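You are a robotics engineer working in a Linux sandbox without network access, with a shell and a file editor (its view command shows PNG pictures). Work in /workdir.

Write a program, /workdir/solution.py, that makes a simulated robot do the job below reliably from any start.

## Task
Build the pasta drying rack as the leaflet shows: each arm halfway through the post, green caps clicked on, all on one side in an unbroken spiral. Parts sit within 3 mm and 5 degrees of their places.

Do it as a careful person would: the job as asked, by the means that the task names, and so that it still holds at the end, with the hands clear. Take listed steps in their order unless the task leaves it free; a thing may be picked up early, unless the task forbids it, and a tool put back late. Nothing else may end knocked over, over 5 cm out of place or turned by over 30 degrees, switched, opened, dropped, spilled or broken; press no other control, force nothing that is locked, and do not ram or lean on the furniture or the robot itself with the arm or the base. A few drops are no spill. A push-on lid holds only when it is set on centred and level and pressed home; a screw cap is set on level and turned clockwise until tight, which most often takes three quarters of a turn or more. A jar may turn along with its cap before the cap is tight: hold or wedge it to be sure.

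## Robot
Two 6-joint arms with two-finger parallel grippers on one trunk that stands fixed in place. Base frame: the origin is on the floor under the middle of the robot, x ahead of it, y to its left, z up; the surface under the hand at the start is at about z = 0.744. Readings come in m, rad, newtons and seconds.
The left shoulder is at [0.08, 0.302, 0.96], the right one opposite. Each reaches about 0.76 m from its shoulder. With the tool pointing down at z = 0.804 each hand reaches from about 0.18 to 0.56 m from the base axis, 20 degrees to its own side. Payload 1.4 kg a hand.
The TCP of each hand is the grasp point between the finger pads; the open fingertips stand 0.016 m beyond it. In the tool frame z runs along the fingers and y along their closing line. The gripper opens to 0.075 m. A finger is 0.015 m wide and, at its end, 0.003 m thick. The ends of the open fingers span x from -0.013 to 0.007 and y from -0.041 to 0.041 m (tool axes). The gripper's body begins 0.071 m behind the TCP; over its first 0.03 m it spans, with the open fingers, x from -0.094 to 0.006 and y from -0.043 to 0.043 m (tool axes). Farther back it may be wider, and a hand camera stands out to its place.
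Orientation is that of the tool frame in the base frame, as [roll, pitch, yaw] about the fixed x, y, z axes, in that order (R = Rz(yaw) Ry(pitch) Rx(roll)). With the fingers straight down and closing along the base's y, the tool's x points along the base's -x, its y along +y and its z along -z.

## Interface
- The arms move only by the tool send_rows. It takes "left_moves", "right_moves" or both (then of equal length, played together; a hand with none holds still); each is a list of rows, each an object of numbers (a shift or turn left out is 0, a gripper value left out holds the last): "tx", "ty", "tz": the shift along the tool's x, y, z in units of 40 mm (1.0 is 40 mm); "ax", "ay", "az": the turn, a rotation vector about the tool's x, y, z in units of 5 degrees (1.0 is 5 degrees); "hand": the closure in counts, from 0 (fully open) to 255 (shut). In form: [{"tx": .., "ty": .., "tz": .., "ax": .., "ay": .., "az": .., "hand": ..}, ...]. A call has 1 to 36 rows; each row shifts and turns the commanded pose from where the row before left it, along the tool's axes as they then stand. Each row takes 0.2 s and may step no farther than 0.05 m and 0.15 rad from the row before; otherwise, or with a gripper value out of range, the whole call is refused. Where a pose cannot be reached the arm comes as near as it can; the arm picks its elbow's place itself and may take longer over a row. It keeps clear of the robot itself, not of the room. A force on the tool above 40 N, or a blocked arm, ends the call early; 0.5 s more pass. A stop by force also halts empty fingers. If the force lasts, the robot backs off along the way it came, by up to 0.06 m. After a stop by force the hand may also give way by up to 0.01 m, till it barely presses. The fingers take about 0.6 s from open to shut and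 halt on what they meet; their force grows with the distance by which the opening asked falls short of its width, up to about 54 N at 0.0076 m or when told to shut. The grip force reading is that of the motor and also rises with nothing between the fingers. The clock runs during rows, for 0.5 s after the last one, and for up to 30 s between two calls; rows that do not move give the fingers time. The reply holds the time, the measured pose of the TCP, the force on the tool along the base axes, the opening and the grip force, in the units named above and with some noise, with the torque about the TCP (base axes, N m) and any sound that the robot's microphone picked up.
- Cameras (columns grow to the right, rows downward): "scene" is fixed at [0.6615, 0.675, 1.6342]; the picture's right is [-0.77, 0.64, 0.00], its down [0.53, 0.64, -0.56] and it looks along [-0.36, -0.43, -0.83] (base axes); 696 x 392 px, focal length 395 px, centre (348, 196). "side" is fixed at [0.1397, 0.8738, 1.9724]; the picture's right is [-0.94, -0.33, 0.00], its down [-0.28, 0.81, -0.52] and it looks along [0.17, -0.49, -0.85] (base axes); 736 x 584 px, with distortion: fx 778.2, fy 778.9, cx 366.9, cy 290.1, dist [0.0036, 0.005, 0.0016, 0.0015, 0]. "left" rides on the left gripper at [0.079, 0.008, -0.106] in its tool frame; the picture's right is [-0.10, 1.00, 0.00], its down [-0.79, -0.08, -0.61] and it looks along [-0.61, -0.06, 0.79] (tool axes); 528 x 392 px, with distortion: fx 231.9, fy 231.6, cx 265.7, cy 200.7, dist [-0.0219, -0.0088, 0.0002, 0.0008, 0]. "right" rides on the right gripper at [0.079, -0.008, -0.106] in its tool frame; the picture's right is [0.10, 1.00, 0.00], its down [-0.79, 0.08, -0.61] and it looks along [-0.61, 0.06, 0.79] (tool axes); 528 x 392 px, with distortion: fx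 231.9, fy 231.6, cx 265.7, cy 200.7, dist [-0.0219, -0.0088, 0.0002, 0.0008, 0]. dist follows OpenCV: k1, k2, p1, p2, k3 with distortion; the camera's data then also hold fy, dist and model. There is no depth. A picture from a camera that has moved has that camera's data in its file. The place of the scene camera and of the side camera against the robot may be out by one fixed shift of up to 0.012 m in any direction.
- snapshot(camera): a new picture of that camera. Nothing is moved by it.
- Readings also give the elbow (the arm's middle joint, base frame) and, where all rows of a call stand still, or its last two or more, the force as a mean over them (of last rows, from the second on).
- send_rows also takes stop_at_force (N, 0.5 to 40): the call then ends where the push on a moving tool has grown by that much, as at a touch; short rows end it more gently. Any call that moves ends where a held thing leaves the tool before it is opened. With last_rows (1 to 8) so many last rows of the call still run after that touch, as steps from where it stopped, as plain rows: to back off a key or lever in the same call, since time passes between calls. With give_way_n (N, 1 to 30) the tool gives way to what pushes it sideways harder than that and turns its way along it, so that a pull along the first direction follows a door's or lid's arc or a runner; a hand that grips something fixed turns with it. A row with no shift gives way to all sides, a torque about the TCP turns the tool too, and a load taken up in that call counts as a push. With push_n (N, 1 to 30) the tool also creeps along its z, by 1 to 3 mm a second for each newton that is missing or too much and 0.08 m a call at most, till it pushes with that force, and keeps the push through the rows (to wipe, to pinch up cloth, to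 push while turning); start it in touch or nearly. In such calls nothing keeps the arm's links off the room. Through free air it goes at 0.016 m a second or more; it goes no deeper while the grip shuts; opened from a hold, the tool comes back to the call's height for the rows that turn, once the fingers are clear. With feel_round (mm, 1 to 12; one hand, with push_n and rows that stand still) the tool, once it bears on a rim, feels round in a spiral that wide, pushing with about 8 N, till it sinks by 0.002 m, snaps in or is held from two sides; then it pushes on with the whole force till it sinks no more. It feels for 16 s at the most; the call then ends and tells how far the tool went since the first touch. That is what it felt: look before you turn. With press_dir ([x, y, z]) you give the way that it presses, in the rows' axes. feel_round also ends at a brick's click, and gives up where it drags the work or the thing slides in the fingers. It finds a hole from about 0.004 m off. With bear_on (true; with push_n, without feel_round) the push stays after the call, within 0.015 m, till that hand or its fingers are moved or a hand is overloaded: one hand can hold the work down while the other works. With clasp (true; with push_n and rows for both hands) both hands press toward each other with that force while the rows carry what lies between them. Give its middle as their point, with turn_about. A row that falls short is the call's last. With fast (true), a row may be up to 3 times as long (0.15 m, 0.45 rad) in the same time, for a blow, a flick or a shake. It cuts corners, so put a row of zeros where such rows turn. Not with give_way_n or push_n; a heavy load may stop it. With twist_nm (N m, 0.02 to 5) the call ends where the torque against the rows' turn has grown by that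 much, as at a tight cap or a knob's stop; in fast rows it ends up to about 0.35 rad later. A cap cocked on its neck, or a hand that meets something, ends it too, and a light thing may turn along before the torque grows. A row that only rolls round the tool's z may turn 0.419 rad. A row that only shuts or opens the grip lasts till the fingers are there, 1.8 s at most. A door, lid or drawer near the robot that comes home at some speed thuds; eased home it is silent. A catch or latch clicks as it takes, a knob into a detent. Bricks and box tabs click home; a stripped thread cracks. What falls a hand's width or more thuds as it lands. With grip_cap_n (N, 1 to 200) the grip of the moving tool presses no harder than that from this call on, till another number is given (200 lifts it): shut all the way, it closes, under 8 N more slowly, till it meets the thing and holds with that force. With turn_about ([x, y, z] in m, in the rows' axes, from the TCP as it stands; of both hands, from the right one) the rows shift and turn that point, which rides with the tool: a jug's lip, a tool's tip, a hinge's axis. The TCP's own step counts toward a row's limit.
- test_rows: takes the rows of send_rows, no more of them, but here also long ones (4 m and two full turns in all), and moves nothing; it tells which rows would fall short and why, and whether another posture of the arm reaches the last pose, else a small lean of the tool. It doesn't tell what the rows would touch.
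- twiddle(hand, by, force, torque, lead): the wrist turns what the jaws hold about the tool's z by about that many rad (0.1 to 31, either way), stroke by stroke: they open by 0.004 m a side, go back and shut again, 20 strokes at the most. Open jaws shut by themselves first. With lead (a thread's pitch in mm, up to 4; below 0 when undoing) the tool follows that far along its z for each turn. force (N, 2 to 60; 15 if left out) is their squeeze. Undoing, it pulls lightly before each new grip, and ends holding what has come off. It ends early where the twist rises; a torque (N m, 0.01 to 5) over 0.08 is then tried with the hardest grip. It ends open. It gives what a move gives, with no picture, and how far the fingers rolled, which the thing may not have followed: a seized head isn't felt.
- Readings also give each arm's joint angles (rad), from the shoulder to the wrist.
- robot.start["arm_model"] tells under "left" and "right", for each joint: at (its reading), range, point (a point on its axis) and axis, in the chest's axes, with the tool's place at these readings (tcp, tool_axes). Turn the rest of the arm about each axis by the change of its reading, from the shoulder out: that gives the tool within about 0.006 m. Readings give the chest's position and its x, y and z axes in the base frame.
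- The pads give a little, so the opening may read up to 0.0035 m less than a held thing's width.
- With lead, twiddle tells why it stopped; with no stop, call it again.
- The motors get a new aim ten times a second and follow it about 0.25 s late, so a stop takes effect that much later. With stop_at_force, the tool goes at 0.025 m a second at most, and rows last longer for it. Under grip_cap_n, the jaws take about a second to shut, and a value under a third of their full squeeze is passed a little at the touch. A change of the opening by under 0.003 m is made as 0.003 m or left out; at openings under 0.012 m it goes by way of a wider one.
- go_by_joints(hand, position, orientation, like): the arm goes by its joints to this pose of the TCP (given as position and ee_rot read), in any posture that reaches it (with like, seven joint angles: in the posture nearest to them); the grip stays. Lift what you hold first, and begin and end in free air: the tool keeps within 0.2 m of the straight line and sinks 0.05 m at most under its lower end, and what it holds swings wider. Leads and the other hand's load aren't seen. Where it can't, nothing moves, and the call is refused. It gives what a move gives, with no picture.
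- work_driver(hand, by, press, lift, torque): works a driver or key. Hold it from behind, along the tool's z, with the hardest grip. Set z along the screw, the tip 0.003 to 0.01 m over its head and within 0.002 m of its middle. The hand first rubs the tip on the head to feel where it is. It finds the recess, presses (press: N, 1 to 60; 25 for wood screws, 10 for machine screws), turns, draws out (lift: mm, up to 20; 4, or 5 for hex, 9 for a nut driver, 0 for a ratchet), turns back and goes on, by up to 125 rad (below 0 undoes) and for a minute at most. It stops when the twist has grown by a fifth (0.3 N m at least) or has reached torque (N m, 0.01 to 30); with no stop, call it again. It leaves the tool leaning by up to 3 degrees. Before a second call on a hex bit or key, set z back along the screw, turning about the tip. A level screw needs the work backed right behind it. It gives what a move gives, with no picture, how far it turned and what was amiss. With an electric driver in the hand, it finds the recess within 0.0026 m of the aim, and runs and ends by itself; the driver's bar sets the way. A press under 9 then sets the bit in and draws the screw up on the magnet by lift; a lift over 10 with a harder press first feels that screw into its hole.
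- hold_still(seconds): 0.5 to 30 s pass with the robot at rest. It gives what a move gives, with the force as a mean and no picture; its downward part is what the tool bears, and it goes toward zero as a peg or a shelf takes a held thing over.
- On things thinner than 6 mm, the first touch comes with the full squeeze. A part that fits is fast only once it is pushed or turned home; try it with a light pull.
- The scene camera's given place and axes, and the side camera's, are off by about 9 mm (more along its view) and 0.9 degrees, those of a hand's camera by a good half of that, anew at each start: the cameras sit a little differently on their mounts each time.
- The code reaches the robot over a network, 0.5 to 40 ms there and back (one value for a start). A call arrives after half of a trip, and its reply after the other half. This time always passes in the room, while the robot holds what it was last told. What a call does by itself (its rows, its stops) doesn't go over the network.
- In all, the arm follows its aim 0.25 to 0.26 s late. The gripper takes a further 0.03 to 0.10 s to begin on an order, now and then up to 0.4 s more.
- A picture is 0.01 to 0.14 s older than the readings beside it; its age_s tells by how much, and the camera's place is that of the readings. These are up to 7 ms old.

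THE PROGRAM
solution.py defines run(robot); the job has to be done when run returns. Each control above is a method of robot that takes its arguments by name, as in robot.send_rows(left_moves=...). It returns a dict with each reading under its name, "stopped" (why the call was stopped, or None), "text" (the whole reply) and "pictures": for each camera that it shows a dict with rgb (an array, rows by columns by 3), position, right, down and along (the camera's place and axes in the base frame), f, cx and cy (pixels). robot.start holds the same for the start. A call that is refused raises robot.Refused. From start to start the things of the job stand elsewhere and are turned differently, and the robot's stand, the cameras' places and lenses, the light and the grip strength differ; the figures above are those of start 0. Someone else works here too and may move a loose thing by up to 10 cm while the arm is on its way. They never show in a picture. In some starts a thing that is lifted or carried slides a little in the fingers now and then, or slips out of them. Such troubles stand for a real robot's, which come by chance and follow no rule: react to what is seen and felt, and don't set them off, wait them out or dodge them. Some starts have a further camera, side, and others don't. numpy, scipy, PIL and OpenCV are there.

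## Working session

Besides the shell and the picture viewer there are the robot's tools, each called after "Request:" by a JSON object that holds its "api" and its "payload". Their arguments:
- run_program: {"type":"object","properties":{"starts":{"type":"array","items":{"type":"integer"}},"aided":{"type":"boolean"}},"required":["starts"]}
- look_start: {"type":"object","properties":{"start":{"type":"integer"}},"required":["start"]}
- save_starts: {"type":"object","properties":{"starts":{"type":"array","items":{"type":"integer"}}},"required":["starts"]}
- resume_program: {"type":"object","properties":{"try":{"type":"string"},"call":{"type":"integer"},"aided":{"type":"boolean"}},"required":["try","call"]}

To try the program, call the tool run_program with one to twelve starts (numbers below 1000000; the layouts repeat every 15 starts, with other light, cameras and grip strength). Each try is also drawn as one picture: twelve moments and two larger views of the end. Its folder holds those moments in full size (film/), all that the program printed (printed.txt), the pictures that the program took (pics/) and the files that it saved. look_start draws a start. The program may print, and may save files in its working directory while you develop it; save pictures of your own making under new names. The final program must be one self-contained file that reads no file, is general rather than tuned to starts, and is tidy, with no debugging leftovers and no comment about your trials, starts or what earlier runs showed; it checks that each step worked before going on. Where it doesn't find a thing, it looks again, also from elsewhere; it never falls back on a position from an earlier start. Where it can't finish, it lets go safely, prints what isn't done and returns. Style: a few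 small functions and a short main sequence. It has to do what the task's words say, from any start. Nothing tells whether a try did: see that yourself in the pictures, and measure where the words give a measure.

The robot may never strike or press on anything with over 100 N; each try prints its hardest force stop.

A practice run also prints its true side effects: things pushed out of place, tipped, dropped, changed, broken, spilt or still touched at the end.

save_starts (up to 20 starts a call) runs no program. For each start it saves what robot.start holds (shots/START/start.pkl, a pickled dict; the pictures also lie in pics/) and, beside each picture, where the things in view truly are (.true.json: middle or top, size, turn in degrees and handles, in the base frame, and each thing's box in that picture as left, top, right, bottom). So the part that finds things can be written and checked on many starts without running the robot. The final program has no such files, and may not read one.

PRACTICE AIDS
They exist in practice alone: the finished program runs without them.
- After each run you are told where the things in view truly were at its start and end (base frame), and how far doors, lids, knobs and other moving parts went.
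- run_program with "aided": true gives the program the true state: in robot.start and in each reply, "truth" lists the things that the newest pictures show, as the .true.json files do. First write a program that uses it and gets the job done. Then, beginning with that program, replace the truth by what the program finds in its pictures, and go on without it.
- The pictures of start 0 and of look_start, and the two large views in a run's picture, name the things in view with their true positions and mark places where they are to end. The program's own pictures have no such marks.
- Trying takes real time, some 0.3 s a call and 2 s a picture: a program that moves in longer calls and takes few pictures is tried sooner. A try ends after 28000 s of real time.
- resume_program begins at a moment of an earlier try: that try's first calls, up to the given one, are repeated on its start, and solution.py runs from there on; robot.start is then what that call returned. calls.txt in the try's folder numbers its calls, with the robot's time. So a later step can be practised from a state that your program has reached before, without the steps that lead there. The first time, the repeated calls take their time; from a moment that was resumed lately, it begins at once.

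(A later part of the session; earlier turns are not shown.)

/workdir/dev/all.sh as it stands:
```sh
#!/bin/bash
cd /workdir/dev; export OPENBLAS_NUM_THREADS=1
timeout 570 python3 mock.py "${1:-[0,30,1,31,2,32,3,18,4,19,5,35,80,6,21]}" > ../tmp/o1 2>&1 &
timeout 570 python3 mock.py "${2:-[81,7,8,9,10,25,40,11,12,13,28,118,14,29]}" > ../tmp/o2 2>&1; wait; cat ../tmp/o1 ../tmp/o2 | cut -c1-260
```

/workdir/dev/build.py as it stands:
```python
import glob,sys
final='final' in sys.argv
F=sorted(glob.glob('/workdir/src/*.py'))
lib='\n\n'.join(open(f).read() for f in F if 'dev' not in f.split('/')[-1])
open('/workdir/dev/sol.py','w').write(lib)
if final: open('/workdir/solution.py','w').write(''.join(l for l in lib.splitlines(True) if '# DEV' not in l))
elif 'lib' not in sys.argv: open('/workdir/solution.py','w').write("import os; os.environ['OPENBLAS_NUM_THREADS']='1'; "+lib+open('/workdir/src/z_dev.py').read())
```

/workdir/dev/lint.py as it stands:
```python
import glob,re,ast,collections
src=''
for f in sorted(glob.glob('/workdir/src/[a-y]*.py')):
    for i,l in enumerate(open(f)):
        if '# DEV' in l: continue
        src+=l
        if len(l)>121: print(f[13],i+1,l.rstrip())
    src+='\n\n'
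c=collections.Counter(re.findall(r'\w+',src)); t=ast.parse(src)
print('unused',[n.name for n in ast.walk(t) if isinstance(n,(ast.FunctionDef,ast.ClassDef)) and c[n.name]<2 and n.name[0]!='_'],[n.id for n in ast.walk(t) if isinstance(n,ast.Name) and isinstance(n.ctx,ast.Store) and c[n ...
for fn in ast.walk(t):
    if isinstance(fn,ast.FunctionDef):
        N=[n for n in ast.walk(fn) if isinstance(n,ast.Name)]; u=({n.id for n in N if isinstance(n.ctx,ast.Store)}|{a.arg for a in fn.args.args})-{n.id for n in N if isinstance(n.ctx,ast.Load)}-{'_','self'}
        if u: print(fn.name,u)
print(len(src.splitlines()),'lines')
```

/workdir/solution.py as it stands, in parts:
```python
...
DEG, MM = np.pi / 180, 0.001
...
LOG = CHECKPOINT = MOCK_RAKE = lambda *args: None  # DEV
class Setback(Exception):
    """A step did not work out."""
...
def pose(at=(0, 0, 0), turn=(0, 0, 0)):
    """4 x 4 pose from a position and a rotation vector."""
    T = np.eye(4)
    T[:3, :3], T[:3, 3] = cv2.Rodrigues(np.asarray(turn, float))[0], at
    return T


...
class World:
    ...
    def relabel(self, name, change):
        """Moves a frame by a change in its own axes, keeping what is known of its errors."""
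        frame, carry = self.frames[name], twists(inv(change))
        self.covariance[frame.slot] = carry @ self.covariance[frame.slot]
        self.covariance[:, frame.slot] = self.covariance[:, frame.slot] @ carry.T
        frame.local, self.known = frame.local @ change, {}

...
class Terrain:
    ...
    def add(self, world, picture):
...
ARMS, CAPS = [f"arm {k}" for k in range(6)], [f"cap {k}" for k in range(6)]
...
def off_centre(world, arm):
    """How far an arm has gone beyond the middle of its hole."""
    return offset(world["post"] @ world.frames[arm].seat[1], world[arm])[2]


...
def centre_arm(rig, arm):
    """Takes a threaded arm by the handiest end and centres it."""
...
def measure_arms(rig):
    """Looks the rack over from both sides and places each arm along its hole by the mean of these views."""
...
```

Request:
{"api": "run_program", "payload": {"starts": [812,814,815,816,817,818,819,820,822,823,824,838], "aided": true}}

```text
start 812: the program ran to its end; ended at 1254 s after 905 calls; force stops 0; side effects: none; picture: runs/031_start812/film.png
truly, at the start (base frame, m): drying rack base middle [0.566, 0.045, 0.758], turned 1.0 degrees; drying rack post middle [0.525, 0.253, 0.773], turned -86.0 degrees; drying rack arm middle [0.602, -0.121, 0.76], turned -81.0 degrees; drying rack arm middle [0.609, -0.166, 0.76], turned -81.0 degrees; drying rack arm middle [0.616, -0.209, 0.76], turned -81.0 degrees; drying rack arm middle [0.624, -0.254, 0.76], turned -81.0 degrees; drying rack arm middle [0.631, -0.298, 0.76], turned -81.0 degrees; drying rack arm middle [0.638, -0.342, 0.76], turned -81.0 degrees; arm end cap middle [0.458, 0.428, 0.751], turned -79.0 degrees; arm end cap middle [0.626, 0.328, 0.751], turned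 -48.0 degrees; arm end cap middle [0.426, 0.088, 0.751], turned -4.0 degrees; arm end cap middle [0.562, 0.329, 0.751], turned -153.0 degrees; arm end cap middle [0.597, 0.189, 0.751], turned 119.0 degrees; arm end cap middle [0.447, 0.181, 0.751], turned 39.0 degrees; white burr ring middle [0.5, -0.636, 0.749], turned -86.0 degrees; brass grinder nut middle [0.573, -0.536, 0.749], turned -86.0 degrees
truly, at the end (base frame, m): drying rack base middle [0.52, 0.028, 0.758], turned -112.0 degrees; drying rack post middle [0.52, 0.029, 0.897], turned 159.0 degrees; drying rack arm middle [0.518, 0.029, 0.898], turned -97.0 degrees; drying rack arm middle [0.517, 0.027, 0.922], turned -68.0 degrees; drying rack arm middle [0.518, 0.026, 0.946], turned -38.0 degrees; drying rack arm middle [0.52, 0.025, 0.97], turned -7.0 degrees; drying rack arm middle [0.522, 0.025, 0.994], turned 25.0 degrees; drying rack arm middle [0.523, 0.027, 1.018], turned 56.0 degrees; arm end cap middle [0.641, 0.077, 0.922], turned -68.0 degrees; arm end cap middle [0.466, 0.146, 0.994], turned 25.0 degrees; arm end cap middle [0.6, 0.131, 0.946], turned -38.0 degrees; arm end cap middle [0.65, 0.012, 0.898], turned 83.0 degrees; arm end cap middle [0.413, 0.102, 1.018], turned -124.0 degrees; arm end cap middle [0.536, 0.158, 0.97], turned -7.0 degrees; post rest middle [0.535, 0.253, 0.757], turned -86.0 degrees
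END

start 814: the program ran to its end; ended at 1378 s after 972 calls; force stops 0; side effects: none; picture: runs/031_start814/film.png
truly, at the start (base frame, m): drying rack base middle [0.555, 0.081, 0.764], turned 93.0 degrees; drying rack post middle [0.501, 0.245, 0.779], turned -89.0 degrees; drying rack arm middle [0.481, -0.083, 0.766], turned -86.0 degrees; drying rack arm middle [0.484, -0.128, 0.766], turned -86.0 degrees; drying rack arm middle [0.488, -0.172, 0.766], turned -86.0 degrees; drying rack arm middle [0.491, -0.218, 0.766], turned -86.0 degrees; drying rack arm middle [0.494, -0.262, 0.766], turned -86.0 degrees; drying rack arm middle [0.498, -0.307, 0.766], turned -86.0 degrees; arm end cap middle [0.706, 0.315, 0.757], turned -142.0 degrees; arm end cap middle [0.767, 0.36, 0.757], turned -159.0 degrees; arm end cap middle [0.389, 0.1, 0.757], turned -164.0 degrees; arm end cap middle [0.341, 0.069, 0.757], turned -68.0 degrees; arm end cap middle [0.558, 0.363, 0.757], turned -96.0 degrees; arm end cap middle [0.387, 0.38, 0.757], turned 2.0 degrees; brass grinder nut middle [0.461, -0.537, 0.755], turned -92.0 degrees; white burr ring middle [0.377, -0.629, 0.755], turned -92.0 degrees
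truly, at the end (base frame, m): drying rack base middle [0.489, 0.072, 0.764], turned -20.0 degrees; drying rack post middle [0.489, 0.072, 0.903], turned 161.0 degrees; drying rack arm middle [0.486, 0.072, 0.904], turned -93.0 degrees; drying rack arm middle [0.486, 0.07, 0.928], turned -64.0 degrees; drying rack arm middle [0.487, 0.069, 0.952], turned -34.0 degrees; drying rack arm middle [0.489, 0.069, 0.976], turned -5.0 degrees; drying rack arm middle [0.491, 0.068, 1.0], turned 26.0 degrees; drying rack arm middle [0.493, 0.07, 1.024], turned 56.0 degrees; arm end cap middle [0.561, 0.18, 0.952], turned -34.0 degrees; arm end cap middle [0.605, 0.129, 0.928], turned 116.0 degrees; arm end cap middle [0.382, 0.144, 1.024], turned 56.0 degrees; arm end cap middle [0.434, 0.188, 1.0], turned 26.0 degrees; arm end cap middle [0.5, 0.202, 0.976], turned -5.0 degrees; arm end cap middle [0.619, 0.067, 0.904], turned -93.0 degrees; brass grinder nut middle [0.461, -0.537, 0.755], turned -92.0 degrees; post rest middle [0.511, 0.247, 0.763], turned -89.0 degrees
END

start 815: the program ran to its end; ended at 1300 s after 912 calls; force stops 0; side effects: none; picture: runs/031_start815/film.png
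truly, at the start (base frame, m): drying rack base middle [0.515, 0.052, 0.75], turned 15.0 degrees; drying rack post middle [0.4, 0.277, 0.765], turned -93.0 degrees; drying rack arm middle [0.502, -0.189, 0.752], turned -96.0 degrees; drying rack arm middle [0.498, -0.234, 0.752], turned -96.0 degrees; drying rack arm middle [0.493, -0.278, 0.752], turned -96.0 degrees; drying rack arm middle [0.489, -0.323, 0.752], turned -96.0 degrees; drying rack arm middle [0.485, -0.367, 0.752], turned -96.0 degrees; drying rack arm middle [0.48, -0.412, 0.752], turned -96.0 degrees; arm end cap middle [0.532, 0.398, 0.743], turned 80.0 degrees; arm end cap middle [0.676, 0.334, 0.743], turned -147.0 degrees; arm end cap middle [0.636, 0.433, 0.743], turned -166.0 degrees; arm end cap middle [0.718, 0.259, 0.743], turned 112.0 degrees; arm end cap middle [0.466, 0.481, 0.743], turned -112.0 degrees; arm end cap middle [0.405, 0.393, 0.743], turned 169.0 degrees; dowel rest middle [0.495, -0.301, 0.742], turned -96.0 degrees; post rest middle [0.409, 0.276, 0.748], turned -93.0 degrees
truly, at the end (base frame, m): drying rack base middle [0.507, 0.04, 0.75], turned -112.0 degrees; drying rack post middle [0.508, 0.04, 0.888], turned 159.0 degrees; drying rack arm middle [0.504, 0.04, 0.889], turned -94.0 degrees; drying rack arm middle [0.504, 0.039, 0.913], turned -67.0 degrees; drying rack arm middle [0.506, 0.037, 0.937], turned -38.0 degrees; drying rack arm middle [0.507, 0.035, 0.961], turned -6.0 degrees; drying rack arm middle [0.51, 0.036, 0.985], turned 25.0 degrees; drying rack arm middle [0.512, 0.037, 1.009], turned 52.0 degrees; arm end cap middle [0.453, 0.157, 0.985], turned -155.0 degrees; arm end cap middle [0.522, 0.167, 0.961], turned 174.0 degrees; arm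 end cap middle [0.406, 0.118, 1.009], turned -128.0 degrees; arm end cap middle [0.627, 0.09, 0.913], turned 113.0 degrees; arm end cap middle [0.637, 0.031, 0.889], turned 86.0 degrees; arm end cap middle [0.587, 0.143, 0.937], turned 142.0 degrees; post rest middle [0.409, 0.275, 0.748], turned -94.0 degrees; brass grinder nut middle [0.454, -0.541, 0.74], turned -90.0 degrees
END

start 816: the program ran to its end; ended at 1358 s after 988 calls; force stops 0; side effects: none; picture: runs/031_start816/film.png
truly, at the start (base frame, m): drying rack base middle [0.569, 0.041, 0.761], turned -172.0 degrees; drying rack post middle [0.527, 0.201, 0.776], turned -84.0 degrees; drying rack arm middle [0.537, -0.21, 0.763], turned -71.0 degrees; drying rack arm middle [0.552, -0.253, 0.763], turned -71.0 degrees; drying rack arm middle [0.566, -0.295, 0.763], turned -71.0 degrees; drying rack arm middle [0.581, -0.338, 0.763], turned -71.0 degrees; drying rack arm middle [0.596, -0.38, 0.763], turned -71.0 degrees; drying rack arm middle [0.611, -0.422, 0.763], turned -71.0 degrees; arm end cap middle [0.703, 0.083, 0.754], turned -176.0 degrees; arm end cap middle [0.402, 0.394, 0.754], turned 150.0 degrees; arm end cap middle [0.702, 0.266, 0.754], turned -11.0 degrees; arm end cap middle [0.559, 0.271, 0.754], turned 57.0 degrees; arm end cap middle [0.411, -0.055, 0.754], turned -134.0 degrees; arm end cap middle [0.499, 0.39, 0.754], turned -15.0 degrees; white burr ring middle [0.521, -0.689, 0.752], turned -86.0 degrees; brass grinder nut middle [0.593, -0.588, 0.752], turned -86.0 degrees
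truly, at the end (base frame, m): drying rack base middle [0.524, 0.025, 0.761], turned 67.0 degrees; drying rack post middle [0.524, 0.025, 0.9], turned 157.0 degrees; drying rack arm middle [0.521, 0.026, 0.901], turned -99.0 degrees; drying rack arm middle [0.521, 0.025, 0.925], turned -70.0 degrees; drying rack arm middle [0.521, 0.022, 0.949], turned -40.0 degrees; drying rack arm middle [0.523, 0.022, 0.973], turned -9.0 degrees; drying rack arm middle [0.526, 0.02, 0.997], turned 23.0 degrees; drying rack arm middle [0.527, 0.023, 1.021], turned 53.0 degrees; arm end cap middle [0.474, 0.143, 0.997], turned 23.0 degrees; arm end cap middle [0.607, 0.124, 0.949], turned 140.0 degrees; arm end cap middle [0.421, 0.102, 1.021], turned 53.0 degrees; arm end cap middle [0.646, 0.07, 0.925], turned 111.0 degrees; arm end cap middle [0.652, 0.004, 0.901], turned -99.0 degrees; arm end cap middle [0.543, 0.153, 0.973], turned -9.0 degrees; post rest middle [0.537, 0.201, 0.76], turned -84.0 degrees; dowel rest middle [0.578, -0.314, 0.753], turned -71.0 degrees
END

start 817: the program ran to its end; ended at 1191 s after 852 calls; force stops 0; side effects: none; picture: runs/031_start817/film.png
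truly, at the start (base frame, m): drying rack base middle [0.601, -0.087, 0.763], turned 82.0 degrees; drying rack post middle [0.531, 0.155, 0.778], turned -88.0 degrees; drying rack arm middle [0.532, -0.264, 0.765], turned -88.0 degrees; drying rack arm middle [0.534, -0.309, 0.765], turned -88.0 degrees; drying rack arm middle [0.536, -0.353, 0.765], turned -88.0 degrees; drying rack arm middle [0.537, -0.399, 0.765], turned -88.0 degrees; drying rack arm middle [0.539, -0.443, 0.765], turned -88.0 degrees; drying rack arm middle [0.541, -0.488, 0.765], turned -88.0 degrees; arm end cap middle [0.611, 0.084, 0.756], turned -45.0 degrees; arm end cap middle [0.696, 0.256, 0.756], turned -148.0 degrees; arm end cap middle [0.613, 0.389, 0.756], turned 151.0 degrees; arm end cap middle [0.544, 0.243, 0.756], turned -66.0 degrees; arm end cap middle [0.426, 0.378, 0.756], turned 28.0 degrees; arm end cap middle [0.425, 0.26, 0.756], turned 36.0 degrees; dowel rest middle [0.541, -0.376, 0.755], turned -88.0 degrees
truly, at the end (base frame, m): drying rack base middle [0.506, -0.031, 0.763], turned -20.0 degrees; drying rack post middle [0.506, -0.031, 0.901], turned 161.0 degrees; drying rack arm middle [0.502, -0.03, 0.902], turned -92.0 degrees; drying rack arm middle [0.503, -0.032, 0.926], turned -65.0 degrees; drying rack arm middle [0.503, -0.034, 0.95], turned -36.0 degrees; drying rack arm middle [0.506, -0.036, 0.974], turned -5.0 degrees; drying rack arm middle [0.508, -0.035, 0.998], turned 26.0 degrees; drying rack arm middle [0.51, -0.033, 1.022], turned 54.0 degrees; arm end cap middle [0.449, 0.084, 0.998], turned 26.0 degrees; arm end cap middle [0.402, 0.045, 1.022], turned -126.0 degrees; arm end cap middle [0.582, 0.074, 0.95], turned 144.0 degrees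; arm end cap middle [0.635, -0.035, 0.902], turned -92.0 degrees; arm end cap middle [0.624, 0.024, 0.926], turned -65.0 degrees; arm end cap middle [0.518, 0.097, 0.974], turned 175.0 degrees; dowel rest middle [0.54, -0.374, 0.755], turned -88.0 degrees
END

start 818: the program ran to its end; ended at 1238 s after 875 calls; force stops 0; side effects: none; picture: runs/031_start818/film.png
truly, at the start (base frame, m): drying rack base middle [0.569, 0.054, 0.749], turned 99.0 degrees; drying rack post middle [0.404, 0.237, 0.764], turned -96.0 degrees; drying rack arm middle [0.493, -0.169, 0.751], turned -98.0 degrees; drying rack arm middle [0.487, -0.213, 0.751], turned -98.0 degrees; drying rack arm middle [0.481, -0.257, 0.751], turned -98.0 degrees; drying rack arm middle [0.475, -0.303, 0.751], turned -98.0 degrees; drying rack arm middle [0.469, -0.346, 0.751], turned -98.0 degrees; drying rack arm middle [0.463, -0.391, 0.751], turned -98.0 degrees; arm end cap middle [0.351, 0.031, 0.742], turned 152.0 degrees; arm end cap middle [0.675, 0.295, 0.742], turned -127.0 degrees; arm end cap middle [0.386, 0.129, 0.742], turned 108.0 degrees; arm end cap middle [0.527, 0.359, 0.742], turned -62.0 degrees; arm end cap middle [0.643, 0.345, 0.742], turned -11.0 degrees; arm end cap middle [0.449, 0.444, 0.742], turned -38.0 degrees; post rest middle [0.413, 0.236, 0.747], turned -96.0 degrees; dowel rest middle [0.482, -0.281, 0.741], turned -98.0 degrees
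truly, at the end (base frame, m): drying rack base middle [0.532, 0.034, 0.749], turned -21.0 degrees; drying rack post middle [0.532, 0.034, 0.887], turned 161.0 degrees; drying rack arm middle [0.529, 0.034, 0.888], turned -92.0 degrees; drying rack arm middle [0.528, 0.032, 0.912], turned -63.0 degrees; drying rack arm middle [0.529, 0.03, 0.936], turned -34.0 degrees; drying rack arm middle [0.532, 0.031, 0.96], turned -3.0 degrees; drying rack arm middle [0.533, 0.03, 0.984], turned 25.0 degrees; drying rack arm middle [0.536, 0.032, 1.008], turned 57.0 degrees; arm end cap middle [0.539, 0.164, 0.96], turned 177.0 degrees; arm end cap middle [0.425, 0.105, 1.008], turned -124.0 degrees; arm end cap middle [0.603, 0.141, 0.936], turned 146.0 degrees; arm end cap middle [0.646, 0.093, 0.912], turned -63.0 degrees; arm end cap middle [0.476, 0.15, 0.984], turned 25.0 degrees; arm end cap middle [0.662, 0.029, 0.888], turned -92.0 degrees; post rest middle [0.413, 0.235, 0.747], turned -97.0 degrees; dowel rest middle [0.483, -0.282, 0.741], turned -97.0 degrees
END

start 819: the program ran to its end; ended at 1296 s after 928 calls; force stops 0; side effects: none; picture: runs/031_start819/film.png
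truly, at the start (base frame, m): drying rack base middle [0.577, -0.007, 0.75], turned 99.0 degrees; drying rack post middle [0.448, 0.198, 0.765], turned -83.0 degrees; drying rack arm middle [0.572, -0.227, 0.752], turned -94.0 degrees; drying rack arm middle [0.569, -0.272, 0.752], turned -94.0 degrees; drying rack arm middle [0.565, -0.316, 0.752], turned -94.0 degrees; drying rack arm middle [0.562, -0.361, 0.752], turned -94.0 degrees; drying rack arm middle [0.558, -0.405, 0.752], turned -94.0 degrees; drying rack arm middle [0.555, -0.45, 0.752], turned -94.0 degrees; arm end cap middle [0.443, 0.303, 0.743], turned 27.0 degrees; arm end cap middle [0.477, 0.12, 0.743], turned -157.0 degrees; arm end cap middle [0.509, 0.327, 0.743], turned -166.0 degrees; arm end cap middle [0.409, 0.122, 0.743], turned 173.0 degrees; arm end cap middle [0.526, 0.123, 0.743], turned 166.0 degrees; arm end cap middle [0.438, 0.393, 0.743], turned 170.0 degrees; post rest middle [0.458, 0.198, 0.748], turned -83.0 degrees; white burr ring middle [0.477, -0.686, 0.741], turned -84.0 degrees
truly, at the end (base frame, m): drying rack base middle [0.534, 0.009, 0.75], turned -23.0 degrees; drying rack post middle [0.534, 0.01, 0.888], turned 158.0 degrees; drying rack arm middle [0.531, 0.01, 0.889], turned -98.0 degrees; drying rack arm middle [0.53, 0.008, 0.913], turned -68.0 degrees; drying rack arm middle [0.532, 0.008, 0.937], turned -39.0 degrees; drying rack arm middle [0.534, 0.006, 0.961], turned -8.0 degrees; drying rack arm middle [0.535, 0.005, 0.985], turned 24.0 degrees; drying rack arm middle [0.538, 0.006, 1.009], turned 53.0 degrees; arm end cap middle [0.617, 0.11, 0.937], turned -39.0 degrees; arm end cap middle [0.431, 0.086, 1.009], turned -127.0 degrees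; arm end cap middle [0.654, 0.057, 0.913], turned 112.0 degrees; arm end cap middle [0.552, 0.138, 0.961], turned 172.0 degrees; arm end cap middle [0.481, 0.127, 0.985], turned -156.0 degrees; arm end cap middle [0.662, -0.01, 0.889], turned 82.0 degrees; post rest middle [0.458, 0.198, 0.748], turned -83.0 degrees; dowel rest middle [0.568, -0.34, 0.742], turned -94.0 degrees
END

start 820: the program ran to its end; ended at 1224 s after 865 calls; force stops 0; side effects: none; picture: runs/031_start820/film.png
truly, at the start (base frame, m): drying rack base middle [0.493, -0.021, 0.754], turned -91.0 degrees; drying rack post middle [0.468, 0.266, 0.769], turned -76.0 degrees; drying rack arm middle [0.386, -0.198, 0.756], turned -77.0 degrees; drying rack arm middle [0.396, -0.242, 0.756], turned -77.0 degrees; drying rack arm middle [0.406, -0.285, 0.756], turned -77.0 degrees; drying rack arm middle [0.416, -0.33, 0.756], turned -77.0 degrees; drying rack arm middle [0.426, -0.373, 0.756], turned -77.0 degrees; drying rack arm middle [0.436, -0.417, 0.756], turned -77.0 degrees; arm end cap middle [0.652, 0.273, 0.747], turned -155.0 degrees; arm end cap middle [0.482, 0.384, 0.747], turned -31.0 degrees; arm end cap middle [0.362, 0.113, 0.747], turned -152.0 degrees; arm end cap middle [0.302, 0.12, 0.747], turned 20.0 degrees; arm end cap middle [0.426, 0.146, 0.747], turned -21.0 degrees; arm end cap middle [0.504, 0.155, 0.747], turned -161.0 degrees; dowel rest middle [0.415, -0.307, 0.746], turned -77.0 degrees; post rest middle [0.478, 0.267, 0.752], turned -76.0 degrees
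truly, at the end (base frame, m): drying rack base middle [0.5, -0.017, 0.754], turned 157.0 degrees; drying rack post middle [0.5, -0.016, 0.892], turned 158.0 degrees; drying rack arm middle [0.495, -0.016, 0.893], turned -95.0 degrees; drying rack arm middle [0.503, -0.021, 0.989], turned 24.0 degrees; drying rack arm middle [0.497, -0.018, 0.917], turned -67.0 degrees; drying rack arm middle [0.498, -0.02, 0.941], turned -38.0 degrees; drying rack arm middle [0.504, -0.019, 1.013], turned 52.0 degrees; drying rack arm middle [0.5, -0.02, 0.965], turned -7.0 degrees; arm end cap middle [0.448, 0.1, 0.989], turned -156.0 degrees; arm end cap middle [0.399, 0.064, 1.013], turned 52.0 degrees; arm end cap middle [0.628, -0.027, 0.893], turned -95.0 degrees; arm end cap middle [0.517, 0.112, 0.965], turned 173.0 degrees; arm end cap middle [0.619, 0.035, 0.917], turned -67.0 degrees; arm end cap middle [0.581, 0.085, 0.941], turned 142.0 degrees; dowel rest middle [0.415, -0.306, 0.746], turned -77.0 degrees; brass grinder nut middle [0.398, -0.571, 0.744], turned -94.0 degrees
END

start 822: the program ran to its end; ended at 1182 s after 831 calls; force stops 0; side effects: none; picture: runs/031_start822/film.png
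truly, at the start (base frame, m): drying rack base middle [0.622, -0.093, 0.765], turned -112.0 degrees; drying rack post middle [0.567, 0.128, 0.78], turned -108.0 degrees; drying rack arm middle [0.581, -0.279, 0.767], turned -102.0 degrees; drying rack arm middle [0.572, -0.323, 0.767], turned -102.0 degrees; drying rack arm middle [0.563, -0.367, 0.767], turned -102.0 degrees; drying rack arm middle [0.554, -0.411, 0.767], turned -102.0 degrees; drying rack arm middle [0.545, -0.455, 0.767], turned -102.0 degrees; drying rack arm middle [0.535, -0.499, 0.767], turned -102.0 degrees; arm end cap middle [0.49, 0.267, 0.758], turned 59.0 degrees; arm end cap middle [0.715, 0.241, 0.758], turned -74.0 degrees; arm end cap middle [0.547, 0.253, 0.758], turned 156.0 degrees; arm end cap middle [0.411, -0.08, 0.758], turned 95.0 degrees; arm end cap middle [0.407, 0.238, 0.758], turned -174.0 degrees; arm end cap middle [0.446, -0.015, 0.758], turned 31.0 degrees; dowel rest middle [0.562, -0.39, 0.757], turned -102.0 degrees; brass grinder nut middle [0.545, -0.7, 0.755], turned -91.0 degrees
truly, at the end (base frame, m): drying rack base middle [0.487, -0.046, 0.765], turned 157.0 degrees; drying rack post middle [0.487, -0.045, 0.903], turned 159.0 degrees; drying rack arm middle [0.482, -0.045, 0.904], turned -94.0 degrees; drying rack arm middle [0.484, -0.048, 0.928], turned -66.0 degrees; drying rack arm middle [0.484, -0.049, 0.952], turned -38.0 degrees; drying rack arm middle [0.487, -0.05, 0.976], turned -6.0 degrees; drying rack arm middle [0.489, -0.049, 1.0], turned 25.0 degrees; drying rack arm middle [0.491, -0.049, 1.024], turned 52.0 degrees; arm end cap middle [0.502, 0.083, 0.976], turned 174.0 degrees; arm end cap middle [0.606, 0.006, 0.928], turned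 -66.0 degrees; arm end cap middle [0.615, -0.055, 0.904], turned 86.0 degrees; arm end cap middle [0.565, 0.057, 0.952], turned 142.0 degrees; arm end cap middle [0.386, 0.033, 1.024], turned -128.0 degrees; arm end cap middle [0.433, 0.072, 1.0], turned -155.0 degrees; dowel rest middle [0.562, -0.39, 0.757], turned -102.0 degrees
END

start 823: the program ran to its end; ended at 1267 s after 905 calls; force stops 0; side effects: none; picture: runs/031_start823/film.png
truly, at the start (base frame, m): drying rack base middle [0.429, -0.028, 0.757], turned 54.0 degrees; drying rack post middle [0.419, 0.16, 0.772], turned -84.0 degrees; drying rack arm middle [0.447, -0.236, 0.759], turned -74.0 degrees; drying rack arm middle [0.459, -0.279, 0.759], turned -74.0 degrees; drying rack arm middle [0.471, -0.322, 0.759], turned -74.0 degrees; drying rack arm middle [0.484, -0.366, 0.759], turned -74.0 degrees; drying rack arm middle [0.496, -0.408, 0.759], turned -74.0 degrees; drying rack arm middle [0.508, -0.452, 0.759], turned -74.0 degrees; arm end cap middle [0.34, 0.261, 0.75], turned -99.0 degrees; arm end cap middle [0.541, 0.269, 0.75], turned -84.0 degrees; arm end cap middle [0.592, 0.219, 0.75], turned 14.0 degrees; arm end cap middle [0.391, 0.257, 0.75], turned -23.0 degrees; arm end cap middle [0.604, 0.025, 0.75], turned -92.0 degrees; arm end cap middle [0.248, 0.374, 0.75], turned -139.0 degrees; brass grinder nut middle [0.479, -0.607, 0.747], turned -86.0 degrees; white burr ring middle [0.405, -0.708, 0.748], turned -86.0 degrees
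truly, at the end (base frame, m): drying rack base middle [0.447, -0.018, 0.757], turned -22.0 degrees; drying rack post middle [0.447, -0.018, 0.895], turned 159.0 degrees; drying rack arm middle [0.443, -0.018, 0.896], turned -94.0 degrees; drying rack arm middle [0.445, -0.019, 0.92], turned -66.0 degrees; drying rack arm middle [0.446, -0.02, 0.944], turned -37.0 degrees; drying rack arm middle [0.446, -0.022, 0.968], turned -6.0 degrees; drying rack arm middle [0.449, -0.022, 0.992], turned 26.0 degrees; drying rack arm middle [0.451, -0.021, 1.016], turned 54.0 degrees; arm end cap middle [0.344, 0.058, 1.016], turned 54.0 degrees; arm end cap middle [0.576, -0.027, 0.896], turned -94.0 degrees; arm end cap middle [0.392, 0.098, 0.992], turned 26.0 degrees; arm end cap middle [0.566, 0.036, 0.92], turned -66.0 degrees; arm end cap middle [0.526, 0.086, 0.944], turned -37.0 degrees; arm end cap middle [0.461, 0.111, 0.968], turned 174.0 degrees; dowel rest middle [0.482, -0.343, 0.749], turned -74.0 degrees; post rest middle [0.428, 0.162, 0.755], turned -84.0 degrees
END

start 824: the program ran to its end; ended at 1420 s after 1005 calls; force stops 0; side effects: none; picture: runs/031_start824/film.png
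truly, at the start (base frame, m): drying rack base middle [0.558, 0.009, 0.767], turned -94.0 degrees; drying rack post middle [0.501, 0.203, 0.782], turned -76.0 degrees; drying rack arm middle [0.54, -0.252, 0.769], turned -113.0 degrees; drying rack arm middle [0.523, -0.294, 0.769], turned -113.0 degrees; drying rack arm middle [0.505, -0.334, 0.769], turned -113.0 degrees; drying rack arm middle [0.488, -0.376, 0.769], turned -113.0 degrees; drying rack arm middle [0.47, -0.417, 0.769], turned -113.0 degrees; drying rack arm middle [0.453, -0.458, 0.769], turned -113.0 degrees; arm end cap middle [0.38, -0.06, 0.76], turned 8.0 degrees; arm end cap middle [0.479, 0.313, 0.76], turned 139.0 degrees; arm end cap middle [0.402, 0.112, 0.76], turned -133.0 degrees; arm end cap middle [0.658, 0.35, 0.76], turned -179.0 degrees; arm end cap middle [0.454, 0.41, 0.76], turned 47.0 degrees; arm end cap middle [0.594, 0.287, 0.76], turned 110.0 degrees; post rest middle [0.511, 0.205, 0.766], turned -76.0 degrees; dowel rest middle [0.5, -0.357, 0.759], turned -113.0 degrees
truly, at the end (base frame, m): drying rack base middle [0.528, 0.013, 0.767], turned 156.0 degrees; drying rack post middle [0.528, 0.013, 0.906], turned 156.0 degrees; drying rack arm middle [0.523, 0.015, 0.907], turned -99.0 degrees; drying rack arm middle [0.525, 0.013, 0.931], turned -69.0 degrees; drying rack arm middle [0.526, 0.011, 0.955], turned -39.0 degrees; drying rack arm middle [0.528, 0.009, 0.979], turned -9.0 degrees; drying rack arm middle [0.53, 0.009, 1.003], turned 21.0 degrees; drying rack arm middle [0.532, 0.011, 1.027], turned 53.0 degrees; arm end cap middle [0.483, 0.133, 1.003], turned 21.0 degrees; arm end cap middle [0.65, 0.06, 0.931], turned 111.0 degrees; arm end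 cap middle [0.425, 0.091, 1.027], turned -127.0 degrees; arm end cap middle [0.609, 0.115, 0.955], turned 141.0 degrees; arm end cap middle [0.654, -0.007, 0.907], turned -99.0 degrees; arm end cap middle [0.548, 0.141, 0.979], turned 171.0 degrees; dowel rest middle [0.5, -0.357, 0.759], turned -113.0 degrees; post rest middle [0.51, 0.206, 0.766], turned -76.0 degrees
END

start 838: the program ran to its end; ended at 1730 s after 1156 calls; force stops 0; side effects: none; picture: runs/031_start838/film.png
truly, at the start (base frame, m): drying rack base middle [0.472, 0.044, 0.763], turned 9.0 degrees; drying rack post middle [0.597, 0.185, 0.778], turned -129.0 degrees; drying rack arm middle [0.337, -0.116, 0.765], turned -119.0 degrees; drying rack arm middle [0.315, -0.155, 0.765], turned -119.0 degrees; drying rack arm middle [0.294, -0.194, 0.765], turned -119.0 degrees; drying rack arm middle [0.272, -0.234, 0.765], turned -119.0 degrees; drying rack arm middle [0.25, -0.272, 0.765], turned -119.0 degrees; drying rack arm middle [0.228, -0.312, 0.765], turned -119.0 degrees; arm end cap middle [0.613, 0.311, 0.756], turned -144.0 degrees; arm end cap middle [0.761, 0.175, 0.756], turned -129.0 degrees; arm end cap middle [0.761, 0.104, 0.756], turned -31.0 degrees; arm end cap middle [0.646, 0.272, 0.756], turned -68.0 degrees; arm end cap middle [0.633, -0.042, 0.756], turned -137.0 degrees; arm end cap middle [0.628, 0.456, 0.756], turned 176.0 degrees; dowel rest middle [0.286, -0.216, 0.755], turned -119.0 degrees; drying rack leaflet middle [0.728, -0.156, 0.878], turned -134.0 degrees
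truly, at the end (base frame, m): drying rack base middle [0.465, 0.047, 0.763], turned -22.0 degrees; drying rack post middle [0.465, 0.047, 0.902], turned 159.0 degrees; drying rack arm middle [0.463, 0.047, 0.926], turned -67.0 degrees; drying rack arm middle [0.462, 0.048, 0.902], turned -94.0 degrees; drying rack arm middle [0.463, 0.045, 0.95], turned -37.0 degrees; drying rack arm middle [0.465, 0.043, 0.974], turned 173.0 degrees; drying rack arm middle [0.468, 0.043, 0.998], turned -155.0 degrees; drying rack arm middle [0.468, 0.045, 1.022], turned 52.0 degrees; arm end cap middle [0.586, 0.098, 0.926], turned 113.0 degrees; arm end cap middle [0.544, 0.151, 0.95], turned -37.0 degrees; arm end cap middle [0.481, 0.175, 0.974], turned -7.0 degrees; arm end cap middle [0.411, 0.164, 0.998], turned 25.0 degrees; arm end cap middle [0.364, 0.127, 1.022], turned 52.0 degrees; arm end cap middle [0.595, 0.038, 0.902], turned 86.0 degrees; pale grinder body middle [0.148, -0.525, 0.79], turned -131.0 degrees; dowel rest middle [0.286, -0.215, 0.755], turned -119.0 degrees
END
```

```bash
cd /workdir && for r in runs/031_*; do echo "== $r $(grep -c ' dab' $r/out.txt) dabs; strokes" $(grep -E "^STEP|^  thread" $r/out.txt | awk '/^STEP/{if(n)printf "%d ",n; n=0; a=($3~/arm/); next} a{n++}'); grep -E "SETBACK" $r/out.txt | cut -c1-130 | uniq -c; grep "^off" $r/out.txt | cut -d']' -f1 | tr '\n' ' '; echo; done; ls runs/031_start812 | grep -v ck_; ls runs/031_start812/film
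```

```text
== runs/031_start812 13 dabs; strokes 4 4 4 4 4 4
      1 SETBACK Setback('base did not show where expected') ['mount_post', 'seat_post', 'check']
off [-3.4 -0.3  0.9  0.5 -0.1 -6.  off [ 1.5 -0.1  0.3  0.6 -0.4  1.8 off [ 1.5 -0.1  0.4  0.6 -0.4  1.1 
== runs/031_start814 14 dabs; strokes 4 5 4 4 4 4
      1 SETBACK Setback('cap 2 has moved') ['mount_cap', 'pick', 'take_hold']
      1 SETBACK Setback('arm 4 slipped out of the right hand') ['mount_arm', 'pick', 'withdraw', 'glide', 'follow', 'drive', 'send']
off [-0.3 -0.2 -0.6  0.8 -0.2 -0.6 
== runs/031_start815 13 dabs; strokes 4 4 4 5 4 4
off [-2.3 -0.5  0.8 -1.  -0.2 -1.  off [-0.  -0.4  0.2 -0.9 -0.2 -1.1 
== runs/031_start816 14 dabs; strokes 4 5 5 4 4 4
off [-3.8  1.   1.4 -0.  -1.2 -5.9 off [ 1.   0.8 -0.7 -0.2 -1.5 -0.6 
== runs/031_start817 14 dabs; strokes 4 5 4 5 4 4
off [-3.5  1.6 -0.9 -1.1 -0.8 -0.9 off [-0.7  1.  -1.3 -1.3 -0.9 -0.9 
== runs/031_start818 13 dabs; strokes 4 4 4 4 4 4
off [-4.5 -4.  -1.4  0.4 -1.5 -1.2 off [ 0.9 -0.7 -1.   0.1 -1.2 -0.8 
== runs/031_start819 14 dabs; strokes 4 5 5 4 5 4
off [-3.   3.2  1.2  0.4 -0.9 -1.3 off [ 0.7 -0.3  0.6  0.4 -1.8 -1.2 off [ 0.4 -0.3  0.6  0.3 -0.3 -1.2 
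== runs/031_start820 13 dabs; strokes 4 4 4 4 4 4
      1 SETBACK Setback('arm 4 slipped out of the right hand') ['mount_arm', 'thread_arm', 'bring', 'travel', 'follow', 'drive', 'send']
off [-0.7  1.5 -0.2  0.6 -1.  -0.5 off [-1.5  0.1 -0.8  0.6 -1.3 -0.4 
== runs/031_start822 13 dabs; strokes 4 4 4 4 4 4
off [-2.1  2.2 -0.4 -0.3  0.4 -1.2 off [-1.   0.1 -0.4 -0.3 -0.  -1.  
== runs/031_start823 13 dabs; strokes 4 4 5 4 4 4
off [-1.5  0.9 -2.   0.8 -0.5 -2.3 off [ 0.2  0.8  1.1  0.5 -0.  -1.9 off [ 0.2  0.7  1.1  0.4 -0.5 -0.8 
== runs/031_start824 14 dabs; strokes 4 4 4 4 4 4
      1 SETBACK Setback('cap 1 did not show where expected') ['mount_cap', 'pick', 'take_hold', 'check']
      2 SETBACK Setback('arm 0 has moved') ['true_up', 'centre_arm', 'hold_end', 'take_hold']
off [ 2.9 -0.4  0.2 -0.7 -0.5 -1.5 off [-1.8  0.1 -0.3 -0.7 -1.7 -1.2 off [41.1  0.5  0.9 -0.2 -1.2 -0.5 off [-2.   0.4  0.9 -0.3 -1.  -0.4 off [-1.5  0.1  0.9 -0.3 -1.3 -0.5 
== runs/031_start838 13 dabs; strokes 4 5 4 4 4 4
      1 SETBACK NoWay('no way to take over arm 4') ['mount_arm', 'regrip_arm', 'hand_over', 'taking_grasp', 'best_roll', 'best_of']
      1 SETBACK NoWay('no way to take over arm 5') ['mount_arm', 'regrip_arm', 'hand_over', 'taking_grasp', 'best_roll', 'best_of']
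off [-3.2 -2.   0.5 -0.9 -1.  -1.7 off [-0.6  0.8  0.6 -1.  -1.2  0.1 
calls.pkl
calls.txt
film
film.png
out.txt
pics
printed.txt
shots.pkl
solution.py
start.pkl
00_0s.png
01_41s.png
02_76s.png
03_129s.png
04_200s.png
05_311s.png
06_429s.png
07_590s.png
08_729s.png
09_899s.png
10_1058s.png
11_1254s.png
```

View /workdir/runs/031_start812/film.png

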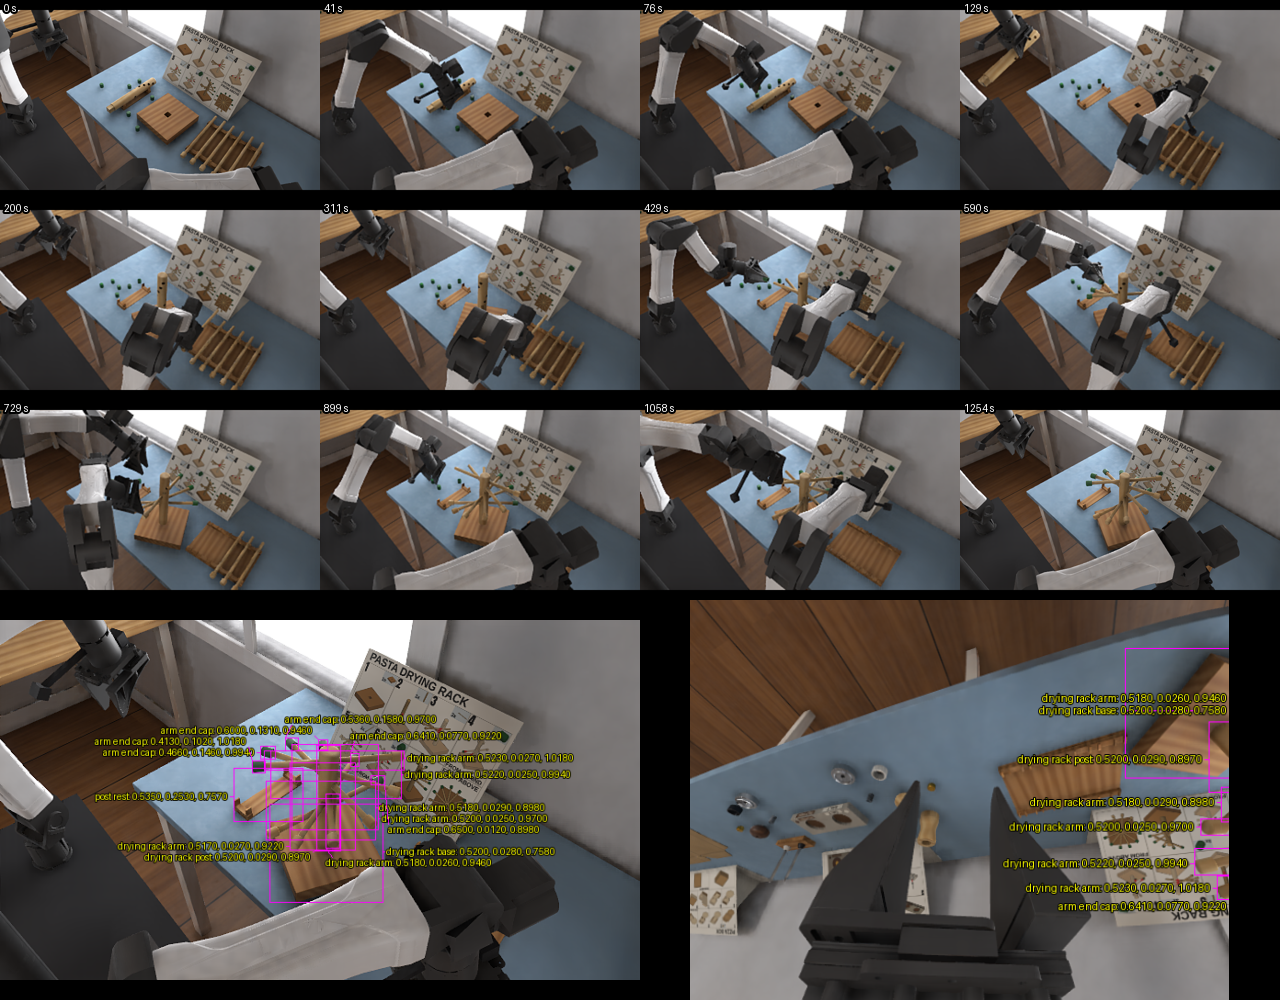

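```bash
cd /workdir && awk '/STEP 17/{f=1} f' runs/031_start824/out.txt | awk '/^off/{n++} n>=2&&n<4' | grep -vE "settle| send " | cut -c1-190 | head -44; grep -B7 "no way to take over arm 4" runs/031_start838/out.txt | cut -c1-150;  grep -A22 "no way to take over arm 4" runs/031_start838/out.txt | grep -E "best|see#" | cut -c1-150
```

```text
off [-1.8  0.1 -0.3 -0.7 -1.7 -1.2] [2, 4, 4, 4, 4, 4]
  best hold arm 0 (11, 0)
   see#935 left  b:97 p:83 c0:100 c1:95 c4:100 c5:100 a0:38 a1:80 a2:77 a3:100 a4:87 | b[-1,2,0]y159t0 p[0,2,0]y159t0
SETBACK Setback('arm 0 has moved') ['true_up', 'centre_arm', 'hold_end', 'take_hold']
   see#939 scene b:97 p:82 c0:100 c1:100 c2:100 c3:0 c4:100 c5:100 a0:60 a1:95 a2:85 a3:92 a4:89 a5:94 | b[0,2,0]y156t0 p[0,2,0]y156t0
   see#940 side  b:100 p:100 c0:100 c1:100 c2:100 c3:9 c5:100 a0:68 a1:98 a2:79 a3:93 a4:96 a5:99 | b[-1,2,0]y156t0 p[-1,2,0]y156t0
   see#941 left  b:87 p:90 c0:100 c1:100 c2:29 c5:100 a0:75 a1:56 a2:85 a3:57 | b[0,2,0]y156t0 p[0,2,0]y156t0
   see#942 right b:95 p:100 c3:0 a0:83 a3:83 a4:93 a5:100 | b[0,2,0]y156t0 p[-1,2,0]y156t0
   see#944 left  b:100 p:96 c0:100 c1:88 c4:96 c5:98 a0:88 a1:88 a2:66 a3:85 a4:91 a5:84 | b[-2,3,0]y156t0 p[-2,2,0]y156t0
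   see#946 left  p:74 c0:89 c1:82 c4:79 c5:85 a1:82 a2:92 a3:78 a4:95 a5:84 | p[-2,3,0]y156t0
   see#949 right b:85 p:91 c1:50 c3:0 c4:83 c5:85 a0:69 a1:92 a2:93 a3:89 a4:98 a5:97 | b[-2,3,0]y156t0 p[-1,3,0]y156t0
   see#951 right p:81 c4:87 c5:100 a1:100 a2:91 a3:82 a4:97 a5:81 | p[-1,2,0]y156t0
off [41.1  0.5  0.9 -0.2 -1.2 -0.5] [1, 4, 4, 4, 4, 4]
  best hold arm 0 (11, 3)
   see#955 left  b:95 p:61 c0:43 c2:57 a0:36 a1:96 a2:87 a3:98 a4:93 | b[-1,2,0]y156t0 p[0,2,0]y156t0
SETBACK Setback('arm 0 has moved') ['true_up', 'centre_arm', 'hold_end', 'take_hold']
   see#959 scene b:100 p:83 c0:100 c1:100 c2:96 c3:100 c4:100 c5:100 a0:87 a1:94 a2:88 a3:84 a4:89 a5:94 | b[-1,2,0]y156t0 p[-1,1,0]y156t0
   see#960 side  b:100 p:100 c0:100 c1:100 c2:92 c3:100 c5:100 a0:100 a1:98 a2:78 a3:93 a4:96 a5:99 | b[-1,2,0]y156t0 p[-1,2,0]y156t0
   see#961 left  b:88 p:94 c0:100 c1:100 c2:17 c5:95 a0:88 a1:54 a2:75 a3:87 a4:64 | b[-1,2,0]y156t0 p[-1,2,0]y156t0
   see#962 right b:97 p:100 a3:80 a4:95 a5:100 | b[-1,2,0]y156t0 p[-1,2,0]y156t0
   see#964 left  b:100 p:98 c0:100 c1:85 c3:83 c4:93 c5:98 a0:96 a1:83 a2:73 a3:88 a4:91 a5:75 | b[-1,3,0]y156t0 p[-1,3,0]y156t0
   see#966 left  p:75 c0:100 c1:98 c4:76 c5:86 a1:90 a2:90 a3:85 a4:92 a5:73 | p[-1,3,0]y156t0
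   see#969 right b:81 p:93 c1:75 c4:83 c5:85 a0:95 a1:96 a2:96 a3:85 a4:95 a5:98 | b[-1,3,0]y156t0 p[-1,3,0]y156t0
   see#971 right p:82 c4:88 c5:100 a1:100 a2:93 a3:91 a4:99 a5:91 | p[0,3,0]y156t0
  best hand over arm 4 (11, -1)
    #740 t1114 send r n18 [ 325.4  -20.  1091.5] F [0.8, -1.5, -2.3] w 0.0109
   see#741 right p:89 c0:23 c1:31 a0:83 a1:91 a2:98 a3:98 a4:89 | p[2,2,0]y125t0 a4[0,2,0]
    #742 t1115 send l n2 [ 278.3  374.5 1058.3] F [-0.1, -0.5, -1.5] w 0.044
  best take over arm 4 (7, -5)
    #743 t1119 send l n14 [ 306.9   60.8 1196.2] F [0.2, 0.6, -0.2] w 0.044
   see#744 left  a4:93 | a4[0,1,0]
SETBACK NoWay('no way to take over arm 4') ['mount_arm', 'regrip_arm', 'hand_over', 'taking_grasp', 'best_roll', 'best_of']
SETBACK NoWay('no way to take over arm 4') ['mount_arm', 'regrip_arm', 'hand_over', 'taking_grasp', 'best_roll', 'best_of']
   see#749 scene b:99 p:99 c0:100 a0:96 a1:92 a2:99 a3:87 a4:93 | b[1,1,-1]y-54t0 p[1,0,0]y125t0 a4[-3,0,-1]
   see#750 side  b:100 p:98 c0:100 c1:100 c2:100 a0:95 a1:99 a2:98 a3:96 a4:92 | b[0,1,-1]y-54t0 p[1,1,0]y125t0 a4[-2,0,-1]
   see#751 left  b:100 p:100 c0:75 a0:100 a1:77 a2:94 a3:89 | b[1,1,-1]y-54t0 p[1,1,0]y125t0
   see#752 right b:84 c2:100 a1:100 a4:98 | b[1,1,-1]y-54t0 a4[-1,0,0]
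  best hand over arm 4 (5, 3)
   see#755 right b:100 p:88 a0:92 a1:95 a2:92 a3:96 a4:98 | b[1,1,-1]y-54t0 p[1,1,0]y125t0 a4[0,0,0]
  best take over arm 4 (5, -3)
   see#758 left  p:64 a4:100 | p[1,1,0]y125t0 a4[0,0,1]
  best take over arm 4 (6, -3)
   see#761 left  p:61 a4:100 | p[1,1,0]y125t0 a4[0,1,0]
```

```bash
cd /workdir && dev/e <<'E'
sub('m','''    """Looks the rack over from both sides and places each arm along its hole by the mean of these views."""''',
'''    """Places the arms along their holes by the mean of views from both sides; gives those that showed well."""''')
cut('m','''    for arm in ARMS:
        if not readings[arm]:''','''def free_hands''','''    measured = [arm for arm in ARMS if len(readings[arm]) > 1]
    for arm in measured:
        values, weights = np.transpose(readings[arm])
        world.relabel(arm, pose((np.average(values, weights=weights) - off_centre(world, arm)) * Z))
    LOG('off', np.array([off_centre(world, rig.threaded[k]) for k in range(6)]) / MM, [len(r) for r in readings.values()])  # DEV
    return measured


def true_up(rig):
    """Slides back any arm that has crept off centre."""
    for tolerance in (1.4, 1.6, 1.8, 2.0, 2.0):
        measured = measure_arms(rig)
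        astray = [arm for arm in measured if abs(off_centre(rig.world, arm)) > tolerance * MM]
        if not astray:
            break
        for arm in astray:
            centre_arm(rig, arm)
    if astray or measured != ARMS:
        rig.doubtful.update(ARMS)
        raise Setback("not all arms showed halfway through with their caps on")


''')
sub('i','''            raise Setback(name + " has moved")''','''            rig.doubtful.add(name)
            raise Setback(name + " has moved")''')
E
python3 dev/lint.py; grep -h "^off" runs/031_*/out.txt runs/027_*/out.txt | cut -d']' -f2 | tr -d ' [' | tr ',' '\n' | sort | uniq -c; timeout 400 bash dev/all.sh "[2]" "[13]" | cut -c1-120; python3 dev/build.py final; cp solution.py tmp/final_032.py; grep -c "DEV\|LOG\|harness" solution.py; sed -n 1,30p solution.py
```

```text
unused ['run'] []
2683 lines
      1 1
     18 2
     62 3
    219 4
2 OK t 884 n 426 cpu 52 [515  30  15 195] [(0, 106)] [-59, 40, -130, -93, 40] rake 0 over [] moved 3 low []
13 OK t 832 n 402 cpu 49 [455 180  12 200] [(0, 68)] [-21, 41, -130, -46, 40] rake 0 over [] moved 1 low []
0
"""Builds the pasta drying rack: post into the base, six arms through the post, a cap on each."""
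import contextlib
import copy
import functools
import itertools

import cv2
import numpy as np
from scipy.optimize import least_squares
from scipy.spatial import ConvexHull
from scipy.spatial.transform import Rotation

LEFT, RIGHT = HANDS = ("left", "right")
X, Y, Z = np.eye(3)
DEG, MM = np.pi / 180, 0.001
inv, norm = np.linalg.inv, np.linalg.norm


class Setback(Exception):
    """A step did not work out."""


class NoWay(Setback):
    """As things stand, the hands cannot do a step."""


# ---------------------------------------------------------------- poses

def unit(v):
    return v / np.maximum(norm(v, axis=-1, keepdims=True), 1e-12)
```

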